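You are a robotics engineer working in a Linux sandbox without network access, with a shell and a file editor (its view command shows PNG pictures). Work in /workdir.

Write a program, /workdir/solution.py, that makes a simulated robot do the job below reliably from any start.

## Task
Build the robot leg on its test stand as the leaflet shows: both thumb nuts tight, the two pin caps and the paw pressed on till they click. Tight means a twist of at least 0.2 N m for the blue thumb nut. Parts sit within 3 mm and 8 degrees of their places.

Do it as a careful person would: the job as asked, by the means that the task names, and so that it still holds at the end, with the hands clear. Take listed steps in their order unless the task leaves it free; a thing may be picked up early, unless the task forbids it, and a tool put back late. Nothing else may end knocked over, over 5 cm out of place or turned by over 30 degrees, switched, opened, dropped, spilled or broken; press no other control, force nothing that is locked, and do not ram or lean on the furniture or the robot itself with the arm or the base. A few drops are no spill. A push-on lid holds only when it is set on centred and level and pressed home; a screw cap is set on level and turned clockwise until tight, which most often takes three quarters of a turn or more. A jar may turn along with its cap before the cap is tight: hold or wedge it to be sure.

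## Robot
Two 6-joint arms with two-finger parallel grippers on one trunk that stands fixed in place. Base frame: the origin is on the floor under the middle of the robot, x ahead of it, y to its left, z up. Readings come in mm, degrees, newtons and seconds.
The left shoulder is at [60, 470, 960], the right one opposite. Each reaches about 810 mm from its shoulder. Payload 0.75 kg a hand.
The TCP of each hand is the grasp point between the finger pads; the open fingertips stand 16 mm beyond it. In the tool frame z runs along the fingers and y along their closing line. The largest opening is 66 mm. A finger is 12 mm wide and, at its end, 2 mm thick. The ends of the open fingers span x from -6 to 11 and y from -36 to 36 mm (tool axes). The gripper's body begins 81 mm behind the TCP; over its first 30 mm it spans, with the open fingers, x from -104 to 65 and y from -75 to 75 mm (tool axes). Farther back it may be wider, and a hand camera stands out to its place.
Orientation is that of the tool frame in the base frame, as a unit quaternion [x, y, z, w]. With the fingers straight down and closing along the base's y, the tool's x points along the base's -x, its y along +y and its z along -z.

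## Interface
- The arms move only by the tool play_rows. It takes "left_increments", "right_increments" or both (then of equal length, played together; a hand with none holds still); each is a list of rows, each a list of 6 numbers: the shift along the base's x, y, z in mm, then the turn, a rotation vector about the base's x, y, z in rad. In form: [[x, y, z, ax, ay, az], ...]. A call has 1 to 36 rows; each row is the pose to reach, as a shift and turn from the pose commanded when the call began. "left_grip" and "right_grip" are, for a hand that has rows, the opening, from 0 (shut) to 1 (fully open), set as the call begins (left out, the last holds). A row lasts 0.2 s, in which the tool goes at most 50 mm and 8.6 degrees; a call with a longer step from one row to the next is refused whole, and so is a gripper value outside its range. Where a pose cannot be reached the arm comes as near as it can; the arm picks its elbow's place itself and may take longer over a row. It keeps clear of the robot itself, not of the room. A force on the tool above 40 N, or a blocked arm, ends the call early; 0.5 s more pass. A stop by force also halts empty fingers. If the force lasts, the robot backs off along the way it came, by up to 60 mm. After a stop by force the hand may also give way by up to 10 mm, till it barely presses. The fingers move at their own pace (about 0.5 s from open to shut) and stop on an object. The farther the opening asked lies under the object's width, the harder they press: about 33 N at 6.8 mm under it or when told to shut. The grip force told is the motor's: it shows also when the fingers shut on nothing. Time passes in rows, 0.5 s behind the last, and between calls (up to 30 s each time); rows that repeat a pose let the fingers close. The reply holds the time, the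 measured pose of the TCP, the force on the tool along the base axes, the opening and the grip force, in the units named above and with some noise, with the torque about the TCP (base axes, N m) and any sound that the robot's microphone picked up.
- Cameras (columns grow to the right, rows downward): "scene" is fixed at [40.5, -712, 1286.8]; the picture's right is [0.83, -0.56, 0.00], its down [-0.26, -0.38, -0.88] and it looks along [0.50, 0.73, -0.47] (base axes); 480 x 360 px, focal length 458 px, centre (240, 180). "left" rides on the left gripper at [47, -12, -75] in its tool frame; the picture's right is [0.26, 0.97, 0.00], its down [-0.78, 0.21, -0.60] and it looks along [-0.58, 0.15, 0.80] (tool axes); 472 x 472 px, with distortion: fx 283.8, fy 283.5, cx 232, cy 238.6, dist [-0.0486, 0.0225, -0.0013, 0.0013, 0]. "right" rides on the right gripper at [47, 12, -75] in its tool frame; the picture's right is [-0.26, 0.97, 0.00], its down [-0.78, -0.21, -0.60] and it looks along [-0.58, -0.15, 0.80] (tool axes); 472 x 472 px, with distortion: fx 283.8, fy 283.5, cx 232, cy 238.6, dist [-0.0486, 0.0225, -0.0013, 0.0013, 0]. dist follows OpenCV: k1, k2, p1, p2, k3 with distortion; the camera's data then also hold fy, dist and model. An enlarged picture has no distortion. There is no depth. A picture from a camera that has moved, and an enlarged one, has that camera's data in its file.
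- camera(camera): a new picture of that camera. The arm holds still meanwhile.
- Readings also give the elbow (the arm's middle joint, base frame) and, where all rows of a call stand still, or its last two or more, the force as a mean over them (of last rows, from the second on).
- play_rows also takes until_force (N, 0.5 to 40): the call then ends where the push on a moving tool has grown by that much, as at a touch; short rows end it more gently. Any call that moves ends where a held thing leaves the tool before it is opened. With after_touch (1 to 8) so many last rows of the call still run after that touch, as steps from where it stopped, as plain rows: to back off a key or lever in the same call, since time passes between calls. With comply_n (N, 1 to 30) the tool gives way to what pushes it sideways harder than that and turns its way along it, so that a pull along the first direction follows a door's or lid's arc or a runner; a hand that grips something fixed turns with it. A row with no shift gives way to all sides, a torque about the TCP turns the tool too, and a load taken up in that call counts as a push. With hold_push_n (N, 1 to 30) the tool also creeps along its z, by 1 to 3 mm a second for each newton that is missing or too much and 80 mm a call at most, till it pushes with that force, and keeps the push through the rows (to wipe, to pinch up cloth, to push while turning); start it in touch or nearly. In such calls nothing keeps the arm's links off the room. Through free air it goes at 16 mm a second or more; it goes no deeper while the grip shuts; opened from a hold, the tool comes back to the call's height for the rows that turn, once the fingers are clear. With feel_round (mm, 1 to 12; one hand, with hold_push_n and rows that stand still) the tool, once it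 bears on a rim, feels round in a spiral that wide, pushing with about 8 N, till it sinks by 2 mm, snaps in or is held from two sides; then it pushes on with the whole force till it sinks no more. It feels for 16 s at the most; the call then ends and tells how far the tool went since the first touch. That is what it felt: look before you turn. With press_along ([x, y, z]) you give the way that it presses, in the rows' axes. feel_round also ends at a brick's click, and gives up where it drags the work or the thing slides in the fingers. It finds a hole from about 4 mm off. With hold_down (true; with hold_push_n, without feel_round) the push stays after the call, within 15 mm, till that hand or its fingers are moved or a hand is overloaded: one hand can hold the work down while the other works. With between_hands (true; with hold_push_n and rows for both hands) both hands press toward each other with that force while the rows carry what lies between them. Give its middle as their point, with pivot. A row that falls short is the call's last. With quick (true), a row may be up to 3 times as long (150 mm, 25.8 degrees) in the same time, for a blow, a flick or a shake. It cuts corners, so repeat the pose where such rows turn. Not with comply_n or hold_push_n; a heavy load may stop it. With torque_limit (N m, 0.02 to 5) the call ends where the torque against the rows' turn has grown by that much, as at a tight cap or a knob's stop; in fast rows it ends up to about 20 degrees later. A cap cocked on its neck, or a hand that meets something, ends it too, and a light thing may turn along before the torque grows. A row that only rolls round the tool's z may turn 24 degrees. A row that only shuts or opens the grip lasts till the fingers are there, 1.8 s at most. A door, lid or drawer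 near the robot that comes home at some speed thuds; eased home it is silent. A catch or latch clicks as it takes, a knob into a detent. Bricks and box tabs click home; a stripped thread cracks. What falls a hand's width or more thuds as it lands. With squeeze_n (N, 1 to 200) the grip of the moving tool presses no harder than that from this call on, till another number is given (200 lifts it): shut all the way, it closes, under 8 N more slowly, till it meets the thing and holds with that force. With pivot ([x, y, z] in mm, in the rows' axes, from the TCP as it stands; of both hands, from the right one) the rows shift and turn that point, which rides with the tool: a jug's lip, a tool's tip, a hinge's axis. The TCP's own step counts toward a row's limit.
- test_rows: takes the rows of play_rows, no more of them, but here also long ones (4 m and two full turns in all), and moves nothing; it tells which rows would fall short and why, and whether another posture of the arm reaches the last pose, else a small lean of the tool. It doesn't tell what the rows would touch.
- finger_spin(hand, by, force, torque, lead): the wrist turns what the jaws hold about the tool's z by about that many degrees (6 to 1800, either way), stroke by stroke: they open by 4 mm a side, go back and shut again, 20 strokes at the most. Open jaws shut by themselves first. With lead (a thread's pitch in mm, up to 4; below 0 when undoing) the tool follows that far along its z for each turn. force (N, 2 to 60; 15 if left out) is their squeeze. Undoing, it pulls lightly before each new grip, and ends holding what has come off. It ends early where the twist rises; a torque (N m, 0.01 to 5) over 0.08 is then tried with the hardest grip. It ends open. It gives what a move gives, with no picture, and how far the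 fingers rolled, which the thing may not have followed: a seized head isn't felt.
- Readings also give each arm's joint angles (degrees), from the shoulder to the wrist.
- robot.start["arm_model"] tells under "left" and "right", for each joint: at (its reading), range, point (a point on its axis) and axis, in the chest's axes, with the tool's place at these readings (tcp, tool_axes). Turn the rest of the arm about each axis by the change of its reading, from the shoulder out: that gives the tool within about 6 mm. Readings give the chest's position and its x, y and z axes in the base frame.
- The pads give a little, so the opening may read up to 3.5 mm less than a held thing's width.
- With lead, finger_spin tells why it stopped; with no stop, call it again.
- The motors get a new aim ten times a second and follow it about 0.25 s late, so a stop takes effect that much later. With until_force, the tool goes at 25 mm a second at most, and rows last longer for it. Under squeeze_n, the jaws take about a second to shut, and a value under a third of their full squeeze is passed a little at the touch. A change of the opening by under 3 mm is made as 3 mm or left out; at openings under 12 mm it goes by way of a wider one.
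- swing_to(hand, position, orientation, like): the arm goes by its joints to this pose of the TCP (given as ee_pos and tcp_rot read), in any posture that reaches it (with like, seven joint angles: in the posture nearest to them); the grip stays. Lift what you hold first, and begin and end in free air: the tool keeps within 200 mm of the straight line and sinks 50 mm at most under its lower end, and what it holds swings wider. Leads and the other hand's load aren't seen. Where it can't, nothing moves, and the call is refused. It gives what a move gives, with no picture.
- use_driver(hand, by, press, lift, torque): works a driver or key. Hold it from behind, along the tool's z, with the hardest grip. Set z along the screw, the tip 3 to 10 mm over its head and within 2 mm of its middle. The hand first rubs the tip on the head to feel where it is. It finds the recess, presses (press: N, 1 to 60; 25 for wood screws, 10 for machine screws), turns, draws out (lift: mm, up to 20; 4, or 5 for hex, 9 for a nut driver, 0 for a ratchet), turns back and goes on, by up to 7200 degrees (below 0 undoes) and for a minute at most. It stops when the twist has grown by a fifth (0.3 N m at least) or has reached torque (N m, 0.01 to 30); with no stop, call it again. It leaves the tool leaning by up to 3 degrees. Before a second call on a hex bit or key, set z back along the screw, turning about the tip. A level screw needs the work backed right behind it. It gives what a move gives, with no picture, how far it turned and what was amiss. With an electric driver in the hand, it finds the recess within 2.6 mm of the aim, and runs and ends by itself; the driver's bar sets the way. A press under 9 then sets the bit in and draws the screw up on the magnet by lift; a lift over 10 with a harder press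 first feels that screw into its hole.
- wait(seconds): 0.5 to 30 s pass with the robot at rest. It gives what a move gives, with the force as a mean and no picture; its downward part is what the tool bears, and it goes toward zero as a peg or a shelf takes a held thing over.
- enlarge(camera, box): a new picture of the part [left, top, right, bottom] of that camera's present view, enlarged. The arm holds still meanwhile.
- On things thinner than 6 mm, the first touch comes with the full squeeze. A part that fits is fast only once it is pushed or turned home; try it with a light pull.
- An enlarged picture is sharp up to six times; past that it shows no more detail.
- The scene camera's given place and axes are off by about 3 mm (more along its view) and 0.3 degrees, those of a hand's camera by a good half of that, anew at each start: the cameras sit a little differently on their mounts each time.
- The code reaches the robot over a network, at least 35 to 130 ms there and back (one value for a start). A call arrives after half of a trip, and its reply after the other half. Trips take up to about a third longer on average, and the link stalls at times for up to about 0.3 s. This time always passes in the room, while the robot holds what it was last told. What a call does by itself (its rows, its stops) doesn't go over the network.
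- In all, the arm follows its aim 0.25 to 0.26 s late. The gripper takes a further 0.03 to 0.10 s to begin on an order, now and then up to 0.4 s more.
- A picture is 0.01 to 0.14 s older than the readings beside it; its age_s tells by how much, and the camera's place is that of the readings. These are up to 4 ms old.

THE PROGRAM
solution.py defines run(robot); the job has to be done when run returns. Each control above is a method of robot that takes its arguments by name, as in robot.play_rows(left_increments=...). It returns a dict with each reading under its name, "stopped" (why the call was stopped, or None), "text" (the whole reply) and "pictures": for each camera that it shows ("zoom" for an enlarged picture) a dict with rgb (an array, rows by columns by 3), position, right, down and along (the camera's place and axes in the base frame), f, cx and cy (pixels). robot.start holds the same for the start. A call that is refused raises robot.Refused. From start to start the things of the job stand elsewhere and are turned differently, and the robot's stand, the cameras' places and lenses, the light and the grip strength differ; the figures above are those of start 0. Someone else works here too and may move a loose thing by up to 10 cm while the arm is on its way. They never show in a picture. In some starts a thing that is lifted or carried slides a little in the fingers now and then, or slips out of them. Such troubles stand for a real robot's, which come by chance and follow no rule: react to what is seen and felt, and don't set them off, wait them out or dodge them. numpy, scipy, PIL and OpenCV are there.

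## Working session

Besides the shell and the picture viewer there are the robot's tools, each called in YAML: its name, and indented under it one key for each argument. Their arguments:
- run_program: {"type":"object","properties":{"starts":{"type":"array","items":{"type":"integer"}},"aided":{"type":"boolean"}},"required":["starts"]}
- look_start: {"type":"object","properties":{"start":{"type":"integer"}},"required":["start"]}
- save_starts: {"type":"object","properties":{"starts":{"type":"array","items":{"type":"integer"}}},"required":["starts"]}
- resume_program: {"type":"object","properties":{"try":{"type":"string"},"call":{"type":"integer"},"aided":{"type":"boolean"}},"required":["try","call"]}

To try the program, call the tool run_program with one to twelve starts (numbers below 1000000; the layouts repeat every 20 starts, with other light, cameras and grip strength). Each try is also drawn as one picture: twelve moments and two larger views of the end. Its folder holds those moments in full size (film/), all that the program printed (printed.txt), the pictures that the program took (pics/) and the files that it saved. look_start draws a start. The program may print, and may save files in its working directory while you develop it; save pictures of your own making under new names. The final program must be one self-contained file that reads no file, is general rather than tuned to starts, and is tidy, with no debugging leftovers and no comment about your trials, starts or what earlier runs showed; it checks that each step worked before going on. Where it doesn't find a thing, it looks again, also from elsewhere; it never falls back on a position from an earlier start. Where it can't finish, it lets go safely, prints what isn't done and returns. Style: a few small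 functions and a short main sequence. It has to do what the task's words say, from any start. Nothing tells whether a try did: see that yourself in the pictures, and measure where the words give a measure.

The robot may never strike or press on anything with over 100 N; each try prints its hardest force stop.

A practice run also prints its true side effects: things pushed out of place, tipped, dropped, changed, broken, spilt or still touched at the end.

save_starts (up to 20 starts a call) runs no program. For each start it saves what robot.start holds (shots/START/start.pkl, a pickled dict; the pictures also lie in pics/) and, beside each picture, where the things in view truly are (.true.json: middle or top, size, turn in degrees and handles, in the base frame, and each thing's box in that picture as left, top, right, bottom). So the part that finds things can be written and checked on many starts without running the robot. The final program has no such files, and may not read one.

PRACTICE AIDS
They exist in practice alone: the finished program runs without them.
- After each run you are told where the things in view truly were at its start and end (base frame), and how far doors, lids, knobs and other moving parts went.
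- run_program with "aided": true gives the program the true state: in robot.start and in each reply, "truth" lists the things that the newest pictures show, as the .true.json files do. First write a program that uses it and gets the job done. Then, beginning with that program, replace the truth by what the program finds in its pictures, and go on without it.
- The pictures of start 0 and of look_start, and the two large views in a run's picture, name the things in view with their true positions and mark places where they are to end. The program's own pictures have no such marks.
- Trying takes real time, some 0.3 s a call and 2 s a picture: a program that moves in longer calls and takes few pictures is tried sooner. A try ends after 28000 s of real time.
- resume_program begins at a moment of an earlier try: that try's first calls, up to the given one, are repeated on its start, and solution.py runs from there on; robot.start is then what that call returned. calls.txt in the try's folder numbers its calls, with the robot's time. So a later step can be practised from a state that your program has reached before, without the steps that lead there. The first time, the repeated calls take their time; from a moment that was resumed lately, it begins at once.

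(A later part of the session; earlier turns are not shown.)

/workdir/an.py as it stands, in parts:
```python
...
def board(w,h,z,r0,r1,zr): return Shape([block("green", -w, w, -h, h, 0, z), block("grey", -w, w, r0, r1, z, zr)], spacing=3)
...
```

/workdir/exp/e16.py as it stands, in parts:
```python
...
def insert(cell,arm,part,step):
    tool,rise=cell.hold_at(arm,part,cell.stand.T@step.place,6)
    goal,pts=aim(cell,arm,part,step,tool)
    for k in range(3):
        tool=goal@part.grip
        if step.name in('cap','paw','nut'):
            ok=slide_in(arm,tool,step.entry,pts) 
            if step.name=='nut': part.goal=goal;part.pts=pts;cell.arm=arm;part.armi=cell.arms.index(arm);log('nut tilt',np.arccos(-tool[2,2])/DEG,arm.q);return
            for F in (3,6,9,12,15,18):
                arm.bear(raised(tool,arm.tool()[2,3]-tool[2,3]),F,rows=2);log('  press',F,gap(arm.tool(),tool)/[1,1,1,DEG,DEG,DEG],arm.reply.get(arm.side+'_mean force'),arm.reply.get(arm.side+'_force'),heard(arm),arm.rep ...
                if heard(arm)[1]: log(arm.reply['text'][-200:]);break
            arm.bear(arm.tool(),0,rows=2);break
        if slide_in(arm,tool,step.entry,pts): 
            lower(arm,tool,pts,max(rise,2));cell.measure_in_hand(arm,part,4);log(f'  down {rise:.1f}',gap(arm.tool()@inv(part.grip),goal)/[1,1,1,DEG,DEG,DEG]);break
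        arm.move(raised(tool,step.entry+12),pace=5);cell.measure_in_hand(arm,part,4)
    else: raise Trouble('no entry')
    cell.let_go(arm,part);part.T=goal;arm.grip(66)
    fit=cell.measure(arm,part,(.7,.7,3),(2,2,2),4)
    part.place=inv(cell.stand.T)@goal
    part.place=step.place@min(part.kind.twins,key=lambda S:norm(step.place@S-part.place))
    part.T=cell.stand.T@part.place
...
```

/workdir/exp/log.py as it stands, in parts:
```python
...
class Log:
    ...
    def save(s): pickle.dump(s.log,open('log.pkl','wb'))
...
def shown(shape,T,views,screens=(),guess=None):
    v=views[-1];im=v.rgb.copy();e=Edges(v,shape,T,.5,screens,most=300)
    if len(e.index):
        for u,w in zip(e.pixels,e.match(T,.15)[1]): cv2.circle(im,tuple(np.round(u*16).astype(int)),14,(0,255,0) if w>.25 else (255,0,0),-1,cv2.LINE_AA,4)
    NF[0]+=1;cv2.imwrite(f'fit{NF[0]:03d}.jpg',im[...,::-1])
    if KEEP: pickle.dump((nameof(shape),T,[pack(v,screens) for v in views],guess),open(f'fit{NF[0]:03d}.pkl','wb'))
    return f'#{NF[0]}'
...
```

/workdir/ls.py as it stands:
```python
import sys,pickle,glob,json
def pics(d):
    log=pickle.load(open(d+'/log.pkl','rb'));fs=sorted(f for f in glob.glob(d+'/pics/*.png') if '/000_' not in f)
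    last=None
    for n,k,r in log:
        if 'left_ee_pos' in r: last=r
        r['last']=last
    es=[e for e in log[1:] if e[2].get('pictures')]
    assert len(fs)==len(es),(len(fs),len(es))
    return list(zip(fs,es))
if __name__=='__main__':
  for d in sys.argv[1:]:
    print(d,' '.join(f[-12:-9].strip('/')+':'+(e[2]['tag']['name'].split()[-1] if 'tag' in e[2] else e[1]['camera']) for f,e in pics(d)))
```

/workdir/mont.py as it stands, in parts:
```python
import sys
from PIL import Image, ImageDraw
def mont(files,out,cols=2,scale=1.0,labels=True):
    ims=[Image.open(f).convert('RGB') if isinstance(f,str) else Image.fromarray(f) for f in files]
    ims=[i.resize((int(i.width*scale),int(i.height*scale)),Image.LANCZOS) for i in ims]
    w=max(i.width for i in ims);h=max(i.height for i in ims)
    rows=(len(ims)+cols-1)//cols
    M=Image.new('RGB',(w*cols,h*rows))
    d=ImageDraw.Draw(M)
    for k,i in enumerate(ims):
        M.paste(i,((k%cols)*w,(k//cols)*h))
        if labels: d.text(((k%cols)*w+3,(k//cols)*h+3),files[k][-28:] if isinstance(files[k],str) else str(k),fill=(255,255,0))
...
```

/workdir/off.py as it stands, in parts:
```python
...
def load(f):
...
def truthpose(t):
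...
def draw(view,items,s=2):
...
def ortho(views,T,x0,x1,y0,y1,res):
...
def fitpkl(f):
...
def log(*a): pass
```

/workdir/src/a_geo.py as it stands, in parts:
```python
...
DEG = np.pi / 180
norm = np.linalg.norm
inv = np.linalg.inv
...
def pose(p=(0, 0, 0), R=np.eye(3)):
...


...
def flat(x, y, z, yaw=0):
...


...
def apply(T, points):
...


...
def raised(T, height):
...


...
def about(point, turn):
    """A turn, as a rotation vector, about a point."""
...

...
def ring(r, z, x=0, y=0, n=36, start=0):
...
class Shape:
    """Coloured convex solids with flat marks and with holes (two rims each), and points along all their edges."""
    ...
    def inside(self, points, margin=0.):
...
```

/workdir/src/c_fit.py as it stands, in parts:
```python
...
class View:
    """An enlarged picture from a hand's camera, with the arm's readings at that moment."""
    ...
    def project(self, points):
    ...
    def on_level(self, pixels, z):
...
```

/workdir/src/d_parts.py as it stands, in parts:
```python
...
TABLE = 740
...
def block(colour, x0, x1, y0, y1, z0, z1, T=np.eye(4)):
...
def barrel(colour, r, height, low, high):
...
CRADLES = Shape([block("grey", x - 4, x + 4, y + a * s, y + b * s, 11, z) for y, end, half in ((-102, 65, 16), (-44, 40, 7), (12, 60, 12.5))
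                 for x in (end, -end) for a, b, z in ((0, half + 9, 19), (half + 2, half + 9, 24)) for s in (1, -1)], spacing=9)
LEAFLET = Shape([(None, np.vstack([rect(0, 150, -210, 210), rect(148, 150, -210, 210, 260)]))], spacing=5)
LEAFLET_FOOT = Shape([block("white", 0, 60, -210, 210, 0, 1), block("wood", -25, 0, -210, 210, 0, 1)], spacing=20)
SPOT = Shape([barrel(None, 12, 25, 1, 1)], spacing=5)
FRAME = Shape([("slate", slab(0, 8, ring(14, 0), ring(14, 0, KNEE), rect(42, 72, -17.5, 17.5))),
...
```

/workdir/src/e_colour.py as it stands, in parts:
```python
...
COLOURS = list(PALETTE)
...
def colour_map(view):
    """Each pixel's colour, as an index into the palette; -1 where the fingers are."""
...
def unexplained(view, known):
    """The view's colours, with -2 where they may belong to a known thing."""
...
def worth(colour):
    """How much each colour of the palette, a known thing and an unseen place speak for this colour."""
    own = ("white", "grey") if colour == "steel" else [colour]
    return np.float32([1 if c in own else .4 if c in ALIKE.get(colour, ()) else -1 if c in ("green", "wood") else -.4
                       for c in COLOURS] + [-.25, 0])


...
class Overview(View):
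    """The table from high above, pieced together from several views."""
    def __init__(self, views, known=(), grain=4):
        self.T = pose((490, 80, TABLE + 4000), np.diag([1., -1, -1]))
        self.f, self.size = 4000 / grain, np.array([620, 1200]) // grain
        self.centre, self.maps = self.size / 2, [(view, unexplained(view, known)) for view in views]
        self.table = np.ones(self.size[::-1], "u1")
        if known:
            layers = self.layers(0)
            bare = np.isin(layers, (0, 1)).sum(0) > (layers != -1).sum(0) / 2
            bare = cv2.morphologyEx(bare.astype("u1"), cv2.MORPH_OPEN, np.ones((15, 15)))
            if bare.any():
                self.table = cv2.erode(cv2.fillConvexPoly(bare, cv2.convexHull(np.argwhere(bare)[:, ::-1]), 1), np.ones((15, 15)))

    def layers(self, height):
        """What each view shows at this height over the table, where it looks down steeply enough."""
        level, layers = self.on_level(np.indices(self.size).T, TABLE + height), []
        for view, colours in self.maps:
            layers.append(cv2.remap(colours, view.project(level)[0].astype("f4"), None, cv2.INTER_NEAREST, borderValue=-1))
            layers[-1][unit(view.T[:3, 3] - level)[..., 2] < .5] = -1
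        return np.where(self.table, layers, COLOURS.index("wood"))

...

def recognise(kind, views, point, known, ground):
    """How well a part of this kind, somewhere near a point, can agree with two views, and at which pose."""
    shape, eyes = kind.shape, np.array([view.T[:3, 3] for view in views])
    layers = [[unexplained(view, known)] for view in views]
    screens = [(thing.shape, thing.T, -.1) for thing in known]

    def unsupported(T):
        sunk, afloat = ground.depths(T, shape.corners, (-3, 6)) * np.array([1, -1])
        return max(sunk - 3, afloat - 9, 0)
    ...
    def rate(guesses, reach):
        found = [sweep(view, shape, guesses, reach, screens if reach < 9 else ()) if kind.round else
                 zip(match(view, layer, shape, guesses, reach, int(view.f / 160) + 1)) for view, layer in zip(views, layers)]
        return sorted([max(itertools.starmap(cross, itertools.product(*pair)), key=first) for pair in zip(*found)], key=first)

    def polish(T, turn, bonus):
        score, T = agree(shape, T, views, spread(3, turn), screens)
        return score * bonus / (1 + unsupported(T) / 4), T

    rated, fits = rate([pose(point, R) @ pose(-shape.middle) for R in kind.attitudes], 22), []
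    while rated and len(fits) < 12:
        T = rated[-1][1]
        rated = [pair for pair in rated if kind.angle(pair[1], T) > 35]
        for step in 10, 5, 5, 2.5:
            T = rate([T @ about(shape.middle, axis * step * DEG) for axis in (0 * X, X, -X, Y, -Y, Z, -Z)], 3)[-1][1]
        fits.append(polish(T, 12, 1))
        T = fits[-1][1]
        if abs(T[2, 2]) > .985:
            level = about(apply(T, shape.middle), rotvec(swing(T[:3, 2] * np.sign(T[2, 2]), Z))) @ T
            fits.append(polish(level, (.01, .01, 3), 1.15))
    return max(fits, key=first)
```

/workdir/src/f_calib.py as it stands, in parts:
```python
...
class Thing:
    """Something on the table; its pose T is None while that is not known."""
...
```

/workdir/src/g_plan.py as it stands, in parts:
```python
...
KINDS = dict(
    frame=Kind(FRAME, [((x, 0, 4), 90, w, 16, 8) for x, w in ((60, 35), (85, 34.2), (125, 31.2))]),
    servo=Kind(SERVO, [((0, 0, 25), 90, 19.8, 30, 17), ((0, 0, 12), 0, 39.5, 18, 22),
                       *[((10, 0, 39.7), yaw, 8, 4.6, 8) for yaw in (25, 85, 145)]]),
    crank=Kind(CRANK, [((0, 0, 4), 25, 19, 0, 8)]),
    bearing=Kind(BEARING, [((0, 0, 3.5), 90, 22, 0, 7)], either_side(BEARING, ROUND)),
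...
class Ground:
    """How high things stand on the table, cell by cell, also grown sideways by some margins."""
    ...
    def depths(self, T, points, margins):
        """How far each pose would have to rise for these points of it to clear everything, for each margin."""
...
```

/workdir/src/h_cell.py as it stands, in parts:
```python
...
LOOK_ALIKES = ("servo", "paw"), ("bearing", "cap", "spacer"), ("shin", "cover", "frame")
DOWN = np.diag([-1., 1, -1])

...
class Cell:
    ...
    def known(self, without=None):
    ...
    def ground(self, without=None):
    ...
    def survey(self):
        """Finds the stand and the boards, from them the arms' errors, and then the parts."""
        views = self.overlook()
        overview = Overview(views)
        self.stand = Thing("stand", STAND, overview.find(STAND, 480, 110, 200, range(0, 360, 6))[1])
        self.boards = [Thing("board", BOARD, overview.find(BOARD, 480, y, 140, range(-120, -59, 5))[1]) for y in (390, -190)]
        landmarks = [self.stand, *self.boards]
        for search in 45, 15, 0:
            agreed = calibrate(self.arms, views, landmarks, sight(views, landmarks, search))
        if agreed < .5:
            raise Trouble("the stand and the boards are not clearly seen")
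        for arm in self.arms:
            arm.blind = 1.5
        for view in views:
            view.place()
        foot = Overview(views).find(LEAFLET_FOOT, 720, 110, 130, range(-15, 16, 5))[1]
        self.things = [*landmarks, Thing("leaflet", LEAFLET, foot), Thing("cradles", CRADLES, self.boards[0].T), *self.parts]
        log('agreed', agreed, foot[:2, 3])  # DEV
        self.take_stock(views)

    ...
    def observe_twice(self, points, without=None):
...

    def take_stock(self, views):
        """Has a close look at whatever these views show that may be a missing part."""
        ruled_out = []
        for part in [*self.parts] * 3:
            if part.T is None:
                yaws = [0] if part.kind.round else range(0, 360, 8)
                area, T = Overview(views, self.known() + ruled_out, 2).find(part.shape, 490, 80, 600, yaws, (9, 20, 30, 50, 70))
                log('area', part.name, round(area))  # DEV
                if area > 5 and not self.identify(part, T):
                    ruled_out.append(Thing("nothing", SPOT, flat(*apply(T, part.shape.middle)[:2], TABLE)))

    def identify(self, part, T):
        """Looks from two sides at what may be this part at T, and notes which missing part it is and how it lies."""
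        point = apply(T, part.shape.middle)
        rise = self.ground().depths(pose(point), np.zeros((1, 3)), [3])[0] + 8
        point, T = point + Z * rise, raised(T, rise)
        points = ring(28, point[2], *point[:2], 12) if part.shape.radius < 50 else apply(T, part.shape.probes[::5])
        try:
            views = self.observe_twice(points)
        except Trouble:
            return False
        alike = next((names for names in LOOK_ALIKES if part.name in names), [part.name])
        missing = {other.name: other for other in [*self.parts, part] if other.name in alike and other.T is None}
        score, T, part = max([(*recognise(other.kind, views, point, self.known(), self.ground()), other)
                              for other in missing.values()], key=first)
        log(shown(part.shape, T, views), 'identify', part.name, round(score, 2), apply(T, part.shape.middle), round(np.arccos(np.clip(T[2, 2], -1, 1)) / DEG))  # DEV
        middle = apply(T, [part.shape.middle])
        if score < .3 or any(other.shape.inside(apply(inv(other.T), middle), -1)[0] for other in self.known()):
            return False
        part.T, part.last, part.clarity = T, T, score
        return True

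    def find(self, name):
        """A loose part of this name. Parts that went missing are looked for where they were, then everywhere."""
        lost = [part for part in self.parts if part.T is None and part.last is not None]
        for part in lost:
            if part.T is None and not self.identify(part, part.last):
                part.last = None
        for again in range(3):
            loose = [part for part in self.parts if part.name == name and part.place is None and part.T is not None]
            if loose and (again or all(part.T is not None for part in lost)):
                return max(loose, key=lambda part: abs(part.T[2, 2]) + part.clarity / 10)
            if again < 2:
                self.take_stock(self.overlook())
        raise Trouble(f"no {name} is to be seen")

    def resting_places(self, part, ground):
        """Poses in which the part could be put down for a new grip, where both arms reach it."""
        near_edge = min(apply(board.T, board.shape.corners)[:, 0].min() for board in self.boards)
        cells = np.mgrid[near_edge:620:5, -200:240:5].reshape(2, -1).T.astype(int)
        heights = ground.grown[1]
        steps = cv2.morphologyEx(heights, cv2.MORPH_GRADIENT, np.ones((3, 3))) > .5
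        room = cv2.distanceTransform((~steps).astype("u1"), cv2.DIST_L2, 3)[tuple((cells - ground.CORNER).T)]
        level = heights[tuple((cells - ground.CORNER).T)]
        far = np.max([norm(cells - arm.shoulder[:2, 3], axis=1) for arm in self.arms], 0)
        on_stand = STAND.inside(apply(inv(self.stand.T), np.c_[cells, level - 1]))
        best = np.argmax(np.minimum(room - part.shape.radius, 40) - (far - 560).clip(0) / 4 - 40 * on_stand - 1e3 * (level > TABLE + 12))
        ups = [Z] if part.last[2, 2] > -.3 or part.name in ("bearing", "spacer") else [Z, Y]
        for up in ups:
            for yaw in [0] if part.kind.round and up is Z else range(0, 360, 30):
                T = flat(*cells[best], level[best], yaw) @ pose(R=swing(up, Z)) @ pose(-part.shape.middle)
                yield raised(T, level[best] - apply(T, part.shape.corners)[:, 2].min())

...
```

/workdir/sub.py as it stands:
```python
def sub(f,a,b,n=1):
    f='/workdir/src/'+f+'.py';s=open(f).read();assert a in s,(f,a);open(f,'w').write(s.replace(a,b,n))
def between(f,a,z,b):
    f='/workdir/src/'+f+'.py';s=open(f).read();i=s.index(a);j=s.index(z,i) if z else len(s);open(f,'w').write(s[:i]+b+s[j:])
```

```bash
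cd /workdir; cat >> off.py <<'E'
def state(d,k=0):
    class R: pass
    u=pickle.Unpickler(open(f'{d}/state{k}.pkl','rb'));u.persistent_load=lambda p:{'S':lambda:globals()[p[1]],'C':lambda:globals()[p[1]],'K':lambda:KINDS[p[1]],'R':lambda:R,'D':lambda:pickle.loads(p[1])}[p[0]]()
    return u.load()[0]
def runviews(d,cell,a=0,b=16):
    V=[]
    for f,(n,k,r) in pics(d)[a:b]:
        arm=cell.arms[k['camera']=='right'];arm.opening=r['last'][arm.side+'_opening'];V.append(View(load(f),arm))
    return V
E
cat > t5.py <<'E'
from off import *
ims=[]
for d in sys.argv[1:]:
    c=state(d);V=runviews(d,c);o=Overview(V,c.things[:4],2)
    im=ortho(V,pose((0,0,TABLE)),180,800,-520,680,2) if 0 else None
    L=[];lev=o.on_level(np.indices(o.size).T,TABLE)
    for v in V:
        u=v.project(lev)[0].astype('f4');x=cv2.remap(v.rgb,u,None,cv2.INTER_LINEAR).astype('f4');m=cv2.remap((colour_map(v)>=0).astype('u1'),u,None,cv2.INTER_NEAREST);x[m==0]=np.nan;L.append(x)
    import warnings;warnings.simplefilter('ignore')
    im=np.nan_to_num(np.nanmedian(L,0)).astype('u1').copy();cv2.drawContours(im,cv2.findContours(o.table,0,1)[0],-1,(255,0,0),1);ims.append(im)
    print(d[-2:],[b.T[:2,3].round() for b in c.boards])
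Image.fromarray(np.hstack(ims)).save('v/a.png')
E
python t5.py runs/032_start8[0248] runs/032_start91
```

```text
80 [array([500., 398.]), array([ 505., -198.])]
82 [array([501., 431.]), array([ 507., -187.])]
84 [array([450., 361.]), array([ 473., -250.])]
88 [array([456., 351.]), array([ 463., -239.])]
91 [array([450., 452.]), array([ 457., -138.])]
```

View /workdir/v/a.png

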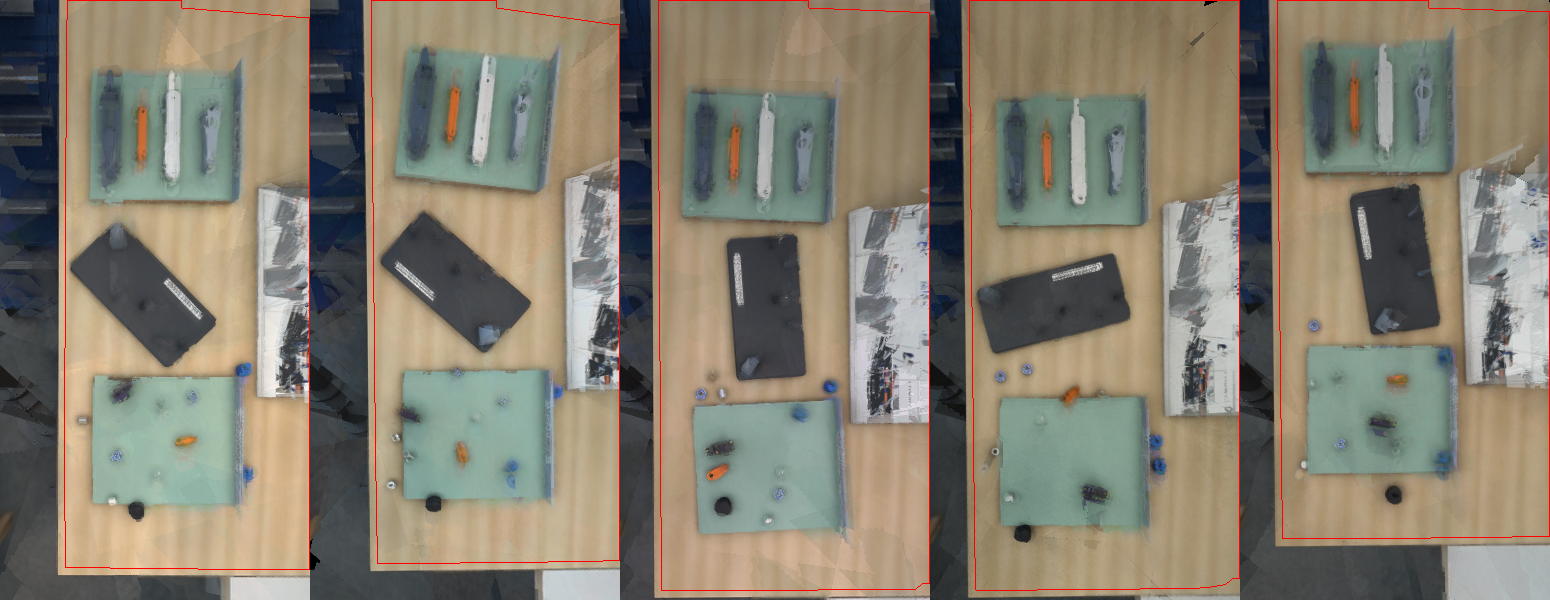

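```bash
cd /workdir; cat > t4.py <<'E'
from off import *
for d,i in (('80',124),('82',121),('84',148),('88',1177)):
    L=pickle.load(open(f'runs/032_start{d}/log.pkl','rb'))
    n,k,r=L[i];p=[x[2] for x in L[:i] if 'left_ee_pos' in x[2]][-1]
    print(d,p['left_ee_pos'],np.array(k['left_increments'])[[0,len(k['left_increments'])//2,-1]].round(2).tolist(),r['stopped'][:200])
E
python t4.py | ./sq 420; cat runs/032_start84/pics/000_scene.json | cut -c1-300
```

```text
80 [371.4, 685.6, 817.9] [[1.52, -.03, .01, -0, -0, .1], [7.59, -.22, .05, -.01, -0, .51], [12.14, -.44, .07, -.01, -0, .81]] stopped in row 6 (left hand): the arm was blocked; the commanded pose is now the measured one
82 [379.7, 686.9, 818.8] [[1.55, -.17, .01, -.01, 0, .1], [7.77, -.93, .05, -.03, .01, .5], [10.88, -1.36, .06, -.05, .02, .7]] stopped in row 4 (left hand): the arm was blocked; the commanded pose is now the measured one
84 [309.8, 596.8, 803.7] [[4.29, .23, 15.99, .01, -.01, -.01], [-6.58, 39.73, 16.37, .08, -.03, -1.74], [-22.58, 76.36, 16.59, -.12, .01, 2.91]] stopped in row 35 (left hand): the force on the tool passed its limit at 52 N (the readings are from after the stop); the commanded pose is now the measured one
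88 [326.4, 640.6, 802.5] [[4.04, .91, 16.54, 0, -.01, -.01], [-21.5, 20.19, 16.06, .08, -0, -1.79], [-46.73, 35.34, 15.51, -.11, -.02, 2.82]] stopped in row 8 (left hand): the arm was blocked (hand on something outside); the commanded pose is now the measured one
{"position": [106.8, 866.8, 1224.2], "right": [-0.9291, -0.3697, 0.0], "down": [-0.1561, 0.3922, -0.9066], "along": [0.3352, -0.8423, -0.4221], "f": 435.2, "cx": 240.0, "cy": 180.0, "age_s": 0.077}
```

```bash
cd /workdir; cat > t6.py <<'E'
from off import *
for d,a,b in [(x.split(':')[0],*map(int,x.split(':')[1:])) for x in sys.argv[1:]]:
    L=pickle.load(open(glob.glob(f'runs/{d}*')[0]+'/log.pkl','rb'));o=[]
    for i,(n,k,r) in list(enumerate(L))[a:b]:
        if 'torque_limit' in k:
            s='left' if 'left_increments' in k else 'right';p=L[i-1][2]
            y=[round(t['yaw']) for t in (r.get('truth') or []) if 'nut' in t['name'] and t['centre'][2]>800]
            o.append(f"{p[s+'_torque'][2]}>{r[s+'_torque'][2]}{'!'+r['stopped'][15:17] if r['stopped'] else ''}")
    print(d,r[s+'_grip_force'],p[s+'_grip_force'],*o)
E
python t6.py 032_start80:791:979 032_start80:979:1149 031_start70:900:1223 032_start91:700:1099| ./sq 700; grep -n "truth" runs/032_start80/out.txt | head -2; python - <<'E'
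import pickle
L=pickle.load(open('/workdir/runs/032_start80/log.pkl','rb'))
for i,(n,k,r) in list(enumerate(L))[979:1149]:
    if r.get('pictures'): print(i,[(t['yaw'],t['centre'][2]) for t in r['truth'] if 'nut' in t['name']],end=';')
print([t for t in r.get('truth',L[1148][2].get('truth')) or []][:1])
E
```

```text
032_start80 .1 28.7 -.03>.1 -.06>.11 -.1>.11 -.11>.12 -.12>.09 -.11>.09 -.05>.1 0>.09 -.08>.07 -.03>.12 -.12>.08 -.05>.06 .02>.11 -.1>.1 -.03>.08 -.11>.07 .01>.11 -.04>.15 -.13>.07 -.05>.1 -.14>.1 -.08>.09 -.09>.1 -.05>.1 -.07>.07 -.08>.12 -.05>.08 .12>.34 -.14>-.19!4 .06>-.08!5 
032_start80 .1 29 -.06>.07 .07>.08 -.1>.08 .08>.05 -.06>.1 .1>.09 -.03>.08 .08>.07 -.05>.07 .07>.04 -.08>.12 .12>.09 -.1>.08 .08>.08 -.03>.11 .11>.09 -.05>.1 .1>.1 -.02>.09 .09>.1 -.05>.06 .06>.08 -.05>.08 .08>.07 -.03>-.22!31 .13>.26 .26>.25 -.09>-.18!4 .09>.43 .43>.29 -.03>-.19!7 
031_start70 .1 27.1 -.04>.06 .06>.11 -.01>.06 .06>.1 -.12>.05 .05>.11 0>.08 .08>.15 -.03>.12 .12>.11 -.04>.02 .02>.11 -.02>.12 .12>.08 -.05>.08 .08>.11 -.03>.01 .01>.06 -.03>.08 .08>.06 .02>.1 .1>.07 -.01>.21 .21>.13 -.03>-.13!8 -.04>-.19!9 .03>.09 .09>.14 .01>.06 .06>.13 .01>.08 .08>.12 -.04>.07 .07>.09 -.05>.05 .05>.06 -.02>.12 .12>.08 -.01>.09 .09>.11 -.03>.05 .05>.1 -.04>.04 .04>.12 -.02>.07 .07>.07 -.02>.09 .09>.08 -.05>.08 .08>.09 -.02>-.13!19 .1>.24 .24>.22 -.08>-.19!3 .01>-.18!3 
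032_start91 .1 31.9 -.04>.08 .08>.06 -.06>.08 .08>.11 -.1>.04 .04>-.01 -.03>.06 .06>-.01 -.09>.1 .1>.07 -.08>.07 .07>.07 -.11>.08 .08>.05 -.09>.1 .1>.04 -.07>.11 .11>.09 -.05>.1 .1>.05 -.07>.13 .13>.08 -.08>.14 .14>.08 -.08>-.24!8 -.18>-.31!3 0>.11 .11>.01 -.04>.05 .05>.06 -.06>.08 .08>.06 -.09>.07 .07>.07 -.02>.09 .09>.04 -.09>.15 .15>.06 -.02>.1 .1>.05 -.07>.11 .11>.09 -.03>.07 .07>.07 -.02>.08 .08>.09 -.08>.1 .1>.08 -.07>.09 .09>.04 -.03>-.17!8 -.06>-.26!3 
979 [(-80.0, 747.0), (-1.0, 819.0)];983 [(-80.0, 747.0), (-1.0, 819.0)];991 [(-94.0, 789.0), (-1.0, 819.0)];994 [(-109.0, 856.0), (-1.0, 819.0)];995 [(-109.0, 856.0), (-1.0, 819.0)];1007 [(-109.0, 825.0), (-1.0, 819.0)];1010 [(-109.0, 825.0), (-1.0, 819.0)];1097 [(110.0, 819.0), (-1.0, 819.0)];1101 [(110.0, 819.0), (-1.0, 819.0)];1122 [(99.0, 819.0), (-1.0, 819.0)];1125 [(99.0, 819.0), (-1.0, 819.0)];1146 [(96.0, 819.0), (-1.0, 819.0)];[{'name': 'leg test stand', 'centre': [459.0, 95.0, 782.0], 'size': [280.0, 136.0, 84.0], 'yaw': 134.0, 'tilt': 0, 'foot_top_z': [740.0, 824.0]}]
```

```bash
cd /workdir; ./sh 032_start82 7 8 130 | ./sq 130 | uniq | head -40; echo; ./sh 032_start83 5 6 130 | ./sq 130 | uniq | head -40; grep "identify bearing" runs/032_start83/out.txt | head -3 | ./sq;  grep "identify cap" runs/032_start82/out.txt | head -3 | ./sq
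```

```text
STATE 7 call 515 t 1060 cpu 287
route cap [inf inf inf inf inf inf inf inf 6.6 7.5 7.3 inf inf inf] [.3 6]
#68 measure cap .56 234 [-.3 .9 .1 .5 .1 .1]
 at grip right [-.1 .2 1.1 -.1 .2 -.2] tilt 50 [3.2 0 15.2]
 shut 15 16 26.9 [.7 .3 1.1]
#69 in hand cap .54 /.73 185 [-.9 -.2 1.6 0 0 -.2] 15
 down [1.9 .8 .7 .3 -.2 -.1]
#70 identify cap .21 [347.8 -11.8 747] 99
area nut 123
STOP stopped in row 5 (left hand): the arm was blocked (hand on something outside); the commanded pose is now the measured one
area cap 114
#71 identify cap .31 [793.6 -456.4 751.1] 71
area nut 102
#72 identify nut .26 [289.2 535.3 760.4] 89
area nut 117
#73 identify nut .27 [289.6 537.3 753.3] 89
route cap [inf 1.6] [.3 6]
#74 measure cap .66 194 [0 .3 0 .1 -.2 .1]
 at grip right [-1.1 -1 -2.3 -.4 .3 .2] tilt 0 [3 0 13.2]
 shut 14.7 16 27.5 [-1.5 .2 -2.4]
#75 in hand cap .6 /.65 135 [-.5 -0 -.1 -0 -.1 -0] 14.7
 down [4.8 5 14.9 1.6 -.9 -.1]
#76 identify cap .45 [339.4 -6.3 747.3] 90
route cap [inf inf] [.3 6]
TROUBLE no way to grip the cap
route cap [inf inf] [.3 6]
TROUBLE no way to grip the cap
route cap [inf inf] [.3 6]
TROUBLE no way to grip the cap
route cap [inf inf] [.3 6]
TROUBLE no way to grip the cap
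route cap [inf inf] [.3 6]
TROUBLE no way to grip the cap
route cap [inf inf] [.3 6]
TROUBLE no way to grip the cap
GIVE UP 7 the cap could not be fitted

STATE 5 call 379 t 924 cpu 265
route bearing [5.5 inf] [1.9 3.1]
#50 measure bearing .35 196 [.1 -.2 -.1 -0 -.3 0]
 at grip left [1 .1 .4 .2 -.3 0] tilt 37 [8 0 15]
 shut 0 22 25.2 [2.2 .4 1]
TROUBLE the fingers missed the bearing
#51 identify bearing .2 [310.8 510.3 760.1] 61
area bearing 25
#52 identify bearing .19 [692.2 -411.6 749] 131
area bearing 25
#53 identify bearing .19 [692 -411.7 749.2] 130
area bearing 25
#54 identify bearing .19 [691.6 -411.6 749.2] 131
area bearing 14
#55 identify bearing .19 [670.2 -411.6 749] 131
area bearing 14
#56 identify bearing .19 [695.5 -411.8 749.2] 131
area bearing 14
#57 identify bearing .2 [690.1 -411.6 749.1] 130
TROUBLE no bearing is to be seen
area bearing 31
#58 identify bearing .19 [712.3 -411.7 749.3] 130
area bearing 31
#59 identify bearing .19 [709.5 -411.9 749.2] 130
area bearing 31
#60 identify bearing .19 [713.1 -411.8 748.8] 130
area bearing 19
#61 identify bearing .2 [693.9 -411.5 748.8] 131
area bearing 19
#62 identify bearing .19 [696.1 -411.8 749.3] 130
area bearing 19
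#63 identify bearing .19 [697.4 -411.6 748.7] 131
TROUBLE no bearing is to be seen
area bearing 31
#64 identify bearing .14 [581.7 -415.1 745.9] 56
area bearing 18
#65 identify bearing .06 [694.8 -401.7 753.4] 47
area bearing 23
#66 identify bearing .18 [635 -411.9 759.3] 70
area bearing 27
#12 identify bearing .62 [373.3 -145.4 754.5] 180
#13 identify bearing .26 [293.5 509.8 755.5] 125
#16 identify bearing .32 [300.5 512.3 749.6] 83
#9 identify cap .65 [504.9 -155.3 757.5] 0
#10 identify cap .73 [343.1 -286.8 746.1] 180
#70 identify cap .21 [347.8 -11.8 747] 99
```

```bash
cd /workdir; cat > t7.py <<'E'
from off import *
ims=[]
for f in sys.argv[1:]:
    d,k=f.split(':');sh,T,vs,g=fitpkl(glob.glob(f'runs/{d}*')[0]+f'/fit{int(k):03d}.pkl')
    for v in vs:
        im=draw(v,[(sh,T)],2);u=(v.project(apply(T,sh.middle))[0]*2).astype(int);r=int(max(sh.radius*1.6,22)*2*v.f/v.project(apply(T,sh.middle))[1][2])
        im=np.pad(im,((r,r),(r,r),(0,0)))[max(u[1],0):u[1]+2*r,max(u[0],0):u[0]+2*r];ims.append(cv2.resize(im,(300,300),interpolation=cv2.INTER_AREA))
while len(ims)%4: ims.append(ims[0]*0)
Image.fromarray(np.vstack([np.hstack(ims[i:i+4]) for i in range(0,len(ims),4)])).save('v/a.png')
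E
python t7.py 032_start82:70 032_start82:76; sed -n '1,/^STATE 0/p' runs/032_start83/out.txt | grep -E "area|identify" | ./sq 60 | tail -22 | tr '\n' ';'
```

```text
area crank 303;#6 identify crank .69 [403.2 27.2 751.6] 0;area paw 642;#7 identify paw .59 [375.6 -249.2 760.8] 0;area nut 394;#8 identify nut .54 [615.5 -247.6 758.7] 0;area nut 333;#9 identify nut .59 [628.1 -82.6 759.3] 0;area spacer 166;#10 identify cap .6 [378.1 -80.4 756.9] 0;area spacer 162;#11 identify cap .56 [557.4 -250 757] 0;area bearing 146;#12 identify bearing .62 [373.3 -145.4 754.5] 180;area bearing 54;#13 identify bearing .26 [293.5 509.8 755.5] 125;area spacer 124;#14 identify spacer .55 [424.7 -124.7 761.3] 0;area spacer 122;#15 identify spacer .54 [491.3 -66.5 761.8] 180;area bearing 55;#16 identify bearing .32 [300.5 512.3 749.6] 83;
```

View /workdir/v/a.png

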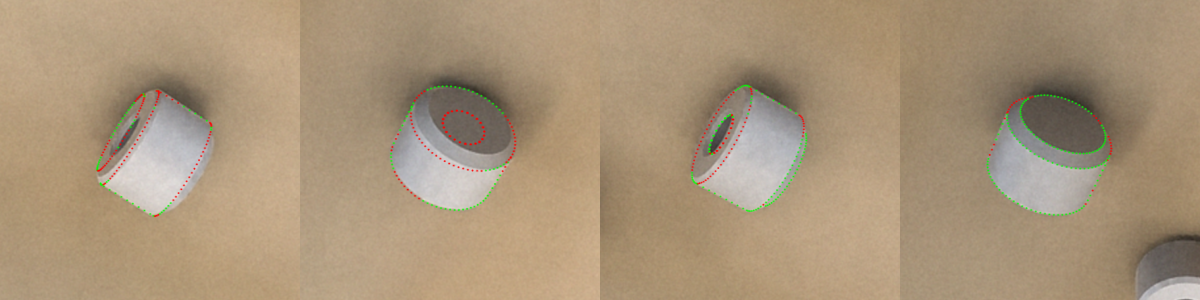

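```bash
cd /workdir; cat > e.py <<'E'
from sub import *
sub('d_parts','SPOT = Shape(','''CHEST = Shape([block(None, -450, 400, 270, 600, -740, 310)], spacing=50)        # beyond the left board
BENCH = Shape([block(None, -450, 400, -600, -285, -740, 70)], spacing=50)       # beyond the right board
SPOT = Shape(''')
sub('h_cell','''        self.things = [*landmarks, Thing("leaflet", LEAFLET, foot), Thing("cradles", CRADLES, self.boards[0].T), *self.parts]
''','''        beside = [Thing("furniture", shape, flat(*board.T[:2, 3], TABLE)) for shape, board in zip((CHEST, BENCH), self.boards)]
        self.things = [*landmarks, *beside, Thing("leaflet", LEAFLET, foot), Thing("cradles", CRADLES, self.boards[0].T), *self.parts]
''')
between('h_cell','    def take_stock(self, views):','    def find(self, name):','''    def take_stock(self, views):
        """Has a close look at whatever these views show that may be a missing part."""
        ruled_out, doubtful = [], []
        for part in [*self.parts] * 4:
            if part.T is None:
                yaws = [0] if part.kind.round else range(0, 360, 8)
                area, T = Overview(views, self.known() + ruled_out, 2).find(part.shape, 490, 80, 600, yaws, (9, 20, 30))
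                log('area', part.name, round(area), apply(T, part.shape.middle)[:2])  # DEV
                if area > 5:
                    doubtful.append(self.identify(part, T))
                    if not self.accept(*doubtful[-1], CLEAR):
                        ruled_out.append(Thing("nothing", SPOT, flat(*apply(T, part.shape.middle)[:2], TABLE)))
        for sighting in sorted(doubtful, key=first, reverse=True):
            self.accept(*sighting, .7 * CLEAR)

    def identify(self, part, T):
        """Looks from two sides at what may be this part at T; gives a score, the pose and which missing part it is."""
        point = apply(T, part.shape.middle)
        rise = self.ground().depths(pose(point), np.zeros((1, 3)), [3])[0] + 8
        point = point + Z * rise
        points = ring(28, point[2], *point[:2], 12) if part.shape.radius < 50 else apply(raised(T, rise), part.shape.probes[::5])
        try:
            views = self.observe_twice(points)
        except Trouble:
            return 0, T, part
        alike = next((names for names in LOOK_ALIKES if part.name in names), [part.name])
        missing = {other.name: other for other in [*self.parts, part] if other.name in alike and other.T is None}
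        found = max([(*recognise(other.kind, views, point, self.known(), self.ground(), [T] * (other is part)), other)
                     for other in missing.values()], key=first)
        score, T, part = found; log(shown(part.shape, T, views), 'identify', part.name, round(score, 2), apply(T, part.shape.middle), round(np.arccos(np.clip(T[2, 2], -1, 1)) / DEG))  # DEV
        return found

    def accept(self, score, T, part, least):
        """Notes that a missing part lies at T, if it was seen well enough there and nothing else lies there."""
        middle = apply(T, [part.shape.middle])
        if score < least or part.T is not None or any(other.shape.inside(apply(inv(other.T), middle), -1)[0] for other in self.known()):
            return False
        part.T, part.last, part.clarity = T, T, score
        return True

''')
sub('h_cell','if part.T is None and not self.identify(part, part.last):','if part.T is None and not self.accept(*self.identify(part, part.last), CLEAR):')
sub('h_cell','DOWN = np.diag','CLEAR = .4          # the score from which a part counts as recognised\nDOWN = np.diag')
sub('h_cell','''        ups = [Z] if part.last[2, 2] > -.3 or part.name in ("bearing", "spacer") else [Z, Y]
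        for up in ups:''','''        for up in [Z] if part.last[2, 2] > .7 or part.name == "bearing" else [Z, Y]:''')
sub('e_colour','def recognise(kind, views, point, known, ground):','def recognise(kind, views, point, known, ground, hints=()):')
sub('e_colour','''    rated, fits = rate([pose(point, R) @ pose(-shape.middle) for R in kind.attitudes], 22), []
    while rated and len(fits) < 12:''','''    rated = rate([pose(point, R) @ pose(-shape.middle) for R in kind.attitudes], 22)
    fits = [polish(rate([T], 6)[0][1], 8, 1) for T in hints]
    while rated and len(fits) < 13:''')
sub('e_colour','''    return max(fits, key=first)
''','''    fits.append(polish(max(fits, key=first)[1] @ about(shape.middle, X * np.pi), 8, 1))
    return max(fits, key=first)
''')
sub('e_colour','''        self.table = np.ones(self.size[::-1], "u1")
        if known:
''','''        self.table, self.rise = np.ones(self.size[::-1], "u1"), np.zeros((*self.size[::-1], 1))
        if known:
''')
sub('e_colour','''np.ones((15, 15)))

    def layers''','''np.ones((15, 15)))
            level = self.on_level(np.indices(self.size).T, TABLE + 27)
            self.rise = Ground(known).depths(np.eye(4), level[..., None, :], [3])[0].clip(0, 50)[..., None]

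    def layers''')
sub('e_colour','''        """What each view shows at this height over the table, where it looks down steeply enough."""
        level, layers = self.on_level(np.indices(self.size).T, TABLE + height), []''','''        """What each view shows at this height over the table or on top of tall things, where it looks down steeply."""
        level, layers = self.on_level(np.indices(self.size).T, TABLE + height + self.rise), []''')
sub('h_cell','(9, 20, 30, 50, 70)','(9, 20, 30)') if 0 else 0
E
python e.py; cat > t_stock.py <<'E'
from off import *
import off
off.log=lambda *a:o.append(f'{a[2]}:')
for d in sys.argv[1:]:
    d,*k=d.split(':');cell=state(d,int(k[0]) if k else 0);P=pics(d);a=int(k[1]) if k else 0;views=runviews(d,cell,a,a+16);o=[]
    left={}
    for f,(n,kk,r) in P[a:a+16]:
        for t in r['truth']:
            if t['name'].split()[-1] in KINDS: left[t['name'],tuple(np.round(t['centre']))]=t
    left=list(left.values())
    cell.things=[t for t in cell.things if t.name!='furniture']+[Thing("furniture", s, flat(*b.T[:2, 3], TABLE)) for s, b in zip((CHEST, BENCH), cell.boards)]
    for p in cell.parts:
        if p.place is None: p.T=None
    def identify(part,T):
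        m=apply(T,part.shape.middle)[:2];al=([x for x in LOOK_ALIKES if part.name in x] or [[part.name]])[0]
        near=[c for c in left if c['name'].split()[-1] in al and norm(c['centre'][:2]-m)<20]
        if not near: o.append(f'X{part.name}{m.round().astype(int)}');return 0,T,part
        c=min(near,key=lambda c:norm(c['centre'][:2]-m));left[:]=[x for x in left if x is not c];n=c['name'].split()[-1];p=[p for p in cell.parts if p.name==n and p.T is None]
        if not p: o.append('dup');return 0,T,part
        o.append(n[:2]);return 1,truthpose(c),p[0]
    cell.identify=identify;t=time.time();cell.take_stock(views);print(d[-2:],round(time.time()-t),''.join(x if x.endswith(':') else x+' ' for x in o),'MISSING',[p.name for p in cell.parts if p.T is None])
E
python t_stock.py runs/032_start8[023] & python t_stock.py runs/032_start8[48] runs/032_start91; wait
```

```text
84 99 -3:-3:249:sh -1:381:se 207:cr 0:288:nu 271:nu 93:ca 60:sp 9:Xbearing[462 320] 8:Xbearing[462 278] 53:sp -3:-3:-1:0:5:be 0:20:Xcap[778 264] -3:-3:-1:0:0:0:-3:-3:-1:0:0:0: MISSING ['frame', 'cover', 'rod', 'paw', 'bearing', 'cap']
88 99 -3:-3:-2:-1:86:se 147:cr 0:214:nu 168:nu 95:ca 80:sp 43:be 41:be 27:Xcap[468 270] -3:-3:-2:-1:0:55:sp 9:Xcap[548 298] -3:-3:-2:-1:0:9:Xcap[784 278] -3:-3:-2:-1:0:8:Xcap[544 352]  MISSING ['frame', 'cover', 'shin', 'rod', 'paw', 'cap']
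91 72 -3:-3:177:sh -1:293:se 134:cr 0:221:nu 161:nu 95:ca 92:ca 81:be 65:be -3:-3:-1:0:55:sp 54:sp -3:-3:-1:0:-3:-3:-1:0: MISSING ['frame', 'cover', 'rod', 'paw']
80 96 -3:-3:575:sh -1:239:se 173:cr 0:131:nu 97:nu 51:ca 47:sp 40:be 34:be 20:Xcap[520 320] -3:-3:-1:0:42:sp 15:Xcap[506 364] -3:-3:-1:0:12:Xcap[524 382] -3:-3:-1:0:0: MISSING ['frame', 'cover', 'rod', 'paw', 'cap']
82 96 -3:-3:712:sh -1:307:se 99:cr 0:186:nu 0:114:ca 77:sp 80:be 72:be 32:Xcap[516 388] -3:-3:-1:0:0:74:sp 30:Xcap[514 352] -3:-3:-1:0:0:0:-3:-3:-1:0:0:0: MISSING ['frame', 'cover', 'rod', 'paw', 'nut', 'cap']
83 86 -3:-3:-2:-1:216:se 153:cr 0:246:nu 173:nu 92:ca 81:ca 62:be 27:Xbearing[582 368] -3:-3:-2:-1:0:79:sp 67:sp 6:Xbearing[592 396] -3:-3:-2:-1:0:16:Xbearing[594 424] -3:-3:-2:-1:0:0: MISSING ['frame', 'cover', 'shin', 'rod', 'paw', 'bearing']
```

```bash
cd /workdir; sed -i 's/270, 600, -740, 310/270, 600, 0, 310/; s/-600, -285, -740, 70/-600, -285, 0, 70/' src/d_parts.py; python t_stock.py runs/032_start8[023] & python t_stock.py runs/032_start8[48] runs/032_start91; wait
```

```text
84 36 2293:fr 2616:co 2146:sh 1280:ro 567:se 255:cr 741:pa 420:nu 333:nu 175:ca 161:ca 112:be 79:be 113:sp 83:sp  MISSING []
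88 38 2016:fr 2579:co 2309:sh 1124:ro 521:se 327:cr 665:pa 300:nu 271:nu 154:ca 151:ca 102:be 80:be 127:sp 96:sp  MISSING []
91 38 2583:fr 2463:co 2255:sh 1167:ro 495:se 292:cr 700:pa 389:nu 302:nu 178:ca 136:ca 147:be 121:be 127:sp 118:sp  MISSING []
80 41 2414:fr 2592:co 2202:sh 1140:ro 512:se 308:cr 676:pa 198:nu 158:nu 172:ca 155:ca 107:be 99:be 109:sp 102:sp  MISSING []
82 42 2803:fr 2519:co 2330:sh 1281:ro 522:se 265:cr 656:pa 390:nu 0:166:ca 152:ca 131:be 119:be 0:103:sp 100:sp 0:0: MISSING ['nut']
83 42 2479:fr 2226:co 2288:sh 1138:ro 453:se 309:cr 650:pa 403:nu 338:nu 166:ca 161:ca 147:be 0:123:sp 121:sp 0:0:0: MISSING ['bearing']
```

```bash
cd /workdir; cat > t8.py <<'E'
from off import *
rows=[]
PAL=np.array([(0,160,0),(200,160,100),(0,0,0),(255,255,255),(160,160,160),(70,70,110),(0,0,255),(255,120,0),(120,0,160),(200,200,0),(255,0,255),(255,0,0)],'u1')
for a in sys.argv[1:]:
    d,x,y,z=a.split(':');d=glob.glob(f'runs/{d}*')[0];cell=state(d);views=runviews(d,cell);p=np.array([x,y,z],float)
    known=[t for t in cell.things if t.T is not None and (not isinstance(t,Part) or norm(apply(t.T,t.shape.middle)-p)>20)]
    A=[];B=[]
    for v in views:
        u,c=v.project(p)
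        if (u>10).all() and (u<460).all() and c[2]>0 and colour_map(v)[int(u[1]),int(u[0])]!=-1:
            u=u.astype(int);r=24
            for L,im in((A,v.rgb),(B,PAL[unexplained(v,known)])): L.append(cv2.resize(np.pad(im,((r,r),(r,r),(0,0)))[u[1]:u[1]+2*r,u[0]:u[0]+2*r],(120,120),interpolation=cv2.INTER_NEAREST))
    for L in A,B: rows.append(np.hstack((L+[L[0]*0]*10)[:10]))
Image.fromarray(np.vstack(rows)).save('v/a.png')
E
python t8.py 032_start82:666:-108:748 032_start83:366:-188:751
```

```text
(no output)
```

View /workdir/v/a.png

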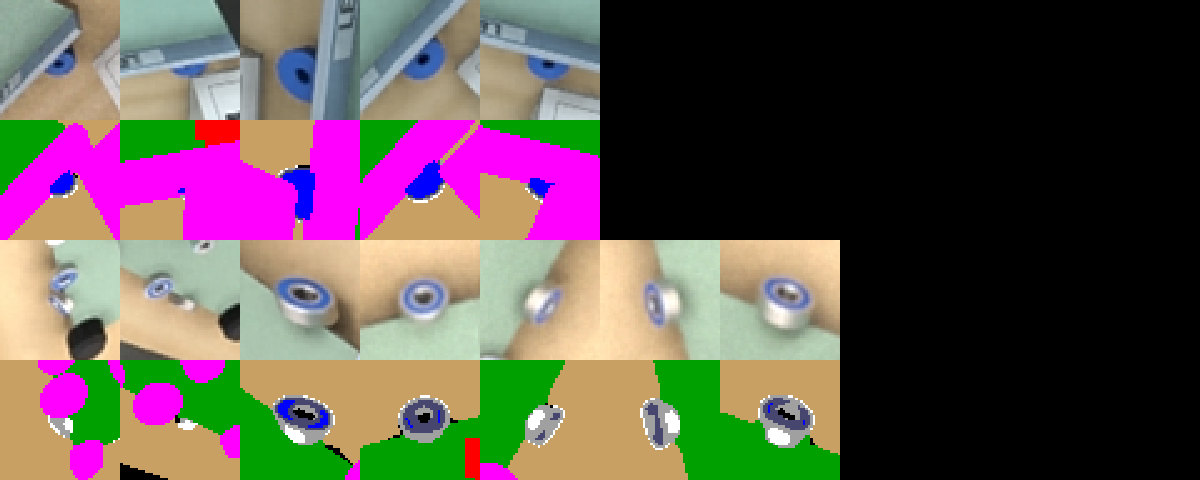

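```bash
cd /workdir; cat > e.py <<'E'
from sub import *
sub('d_parts','SPOT = Shape([barrel(None, 12, 25, 1, 1)], spacing=5)','BLOB = Shape([barrel("any", 7, 8, 1, 1)], spacing=5)\nSPOT = Shape([barrel(None, 12, 25, 1, 1)], spacing=5)')
sub('e_colour','''    own = ("white", "grey") if colour == "steel" else [colour]''','''    own = dict(steel=("white", "grey"), any=COLOURS[2:]).get(colour, [colour])''')
between('h_cell','    def take_stock(self, views):','        rise = self.ground().depths(pose(point)','''    def take_stock(self, views):
        """Has a close look at whatever these views show that may be a missing part: first by colours, then at anything."""
        ruled_out, sightings = [], []
        for part in [*self.parts] * 3 + [None] * 4:
            missing = [other for other in self.parts if other.T is None]
            if part in missing:
                alike = next((names for names in LOOK_ALIKES if part.name in names), ())
                shape, missing = part.shape, [part, *[other for other in missing if other.name in alike]]
            elif part is None and missing:
                shape = BLOB
            else:
                continue
            yaws = range(0, 360, 8) if part and not part.kind.round else [0]
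            area, T = Overview(views, self.known() + ruled_out, 2).find(shape, 490, 80, 600, yaws, (9, 20, 30))
            log('area', part and part.name, round(area), apply(T, shape.middle)[:2])  # DEV
            if area > 5:
                sightings.append(self.identify(missing, shape, T))
                if not self.accept(*sightings[-1], CLEAR):
                    ruled_out.append(Thing("nothing", SPOT, flat(*apply(T, shape.middle)[:2], TABLE)))
        for sighting in sorted(sightings, key=first, reverse=True):
            self.accept(*sighting, .7 * CLEAR)

    def identify(self, parts, shape, T):
        """Looks from two sides at a shape glimpsed at T; gives a score, the pose and which of these parts it is."""
        point = apply(T, shape.middle)
''')
between('h_cell','        points = ring(28, point[2], *point[:2], 12) if part.shape','        score, T, part = found;','''        points = ring(28, point[2], *point[:2], 12) if shape.radius < 50 else apply(raised(T, rise), shape.probes[::5])
        try:
            views = self.observe_twice(points)
        except Trouble:
            return 0, T, parts[0]
        found = max([(*recognise(part.kind, views, point, self.known(), self.ground(), [T] * (part.shape is shape)), part)
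                     for part in {part.name: part for part in parts[::-1]}.values()], key=first)
''')
sub('h_cell','self.identify(part, part.last)','self.identify([part], part.shape, part.last)')
E
python e.py; python - <<'E'
s=open('/workdir/t_stock.py').read()
s=s.replace("def identify(part,T):\n        m=apply(T,part.shape.middle)[:2];al=([x for x in LOOK_ALIKES if part.name in x] or [[part.name]])[0]","def identify(parts,shape,T):\n        part=parts[0];m=apply(T,shape.middle)[:2];al=[p.name for p in parts]")
s+="""    for k in range(3):
        area,T=Overview(views,cell.known(),2).find(BLOB,490,80,600,[0],(9,20,30));print('blob',round(area),T[:2,3].round(),end=' ');cell.things.append(Thing('n',SPOT,flat(*T[:2,3],TABLE)))
    print()
"""
open('/workdir/t_stock.py','w').write(s)
E
python t_stock.py runs/032_start8[23] & python t_stock.py runs/032_start8[48]; wait
```

```text
84 42 2293:fr 2616:co 2146:sh 1280:ro 567:se 255:cr 741:pa 420:nu 333:nu 175:ca 161:ca 112:be 79:be 113:sp 83:sp  MISSING []
blob 66 [ 722. -483.] blob 55 [ 472. -493.] blob 52 [ 394. -493.] 
88 42 2016:fr 2579:co 2309:sh 1124:ro 521:se 327:cr 665:pa 300:nu 271:nu 154:ca 151:ca 102:be 80:be 127:sp 96:sp  MISSING []
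blob 39 [ 634. -244.] blob 33 [ 494. -300.] blob 33 [ 632. -196.] 
82 47 2803:fr 2519:co 2330:sh 1281:ro 522:se 265:cr 656:pa 390:nu 0:166:ca 152:ca 131:be 119:be 0:103:sp 100:sp 0:70:nu  MISSING []
blob 56 [570. 466.] blob 48 [514. 518.] blob 47 [586. 482.] 
83 47 2479:fr 2226:co 2288:sh 1138:ro 453:se 309:cr 650:pa 403:nu 338:nu 166:ca 161:ca 147:be 0:123:sp 121:sp 0:0:122:be  MISSING []
blob 0 [426. 542.] blob 0 [808.  80.] blob 0 [808.  80.] 
```

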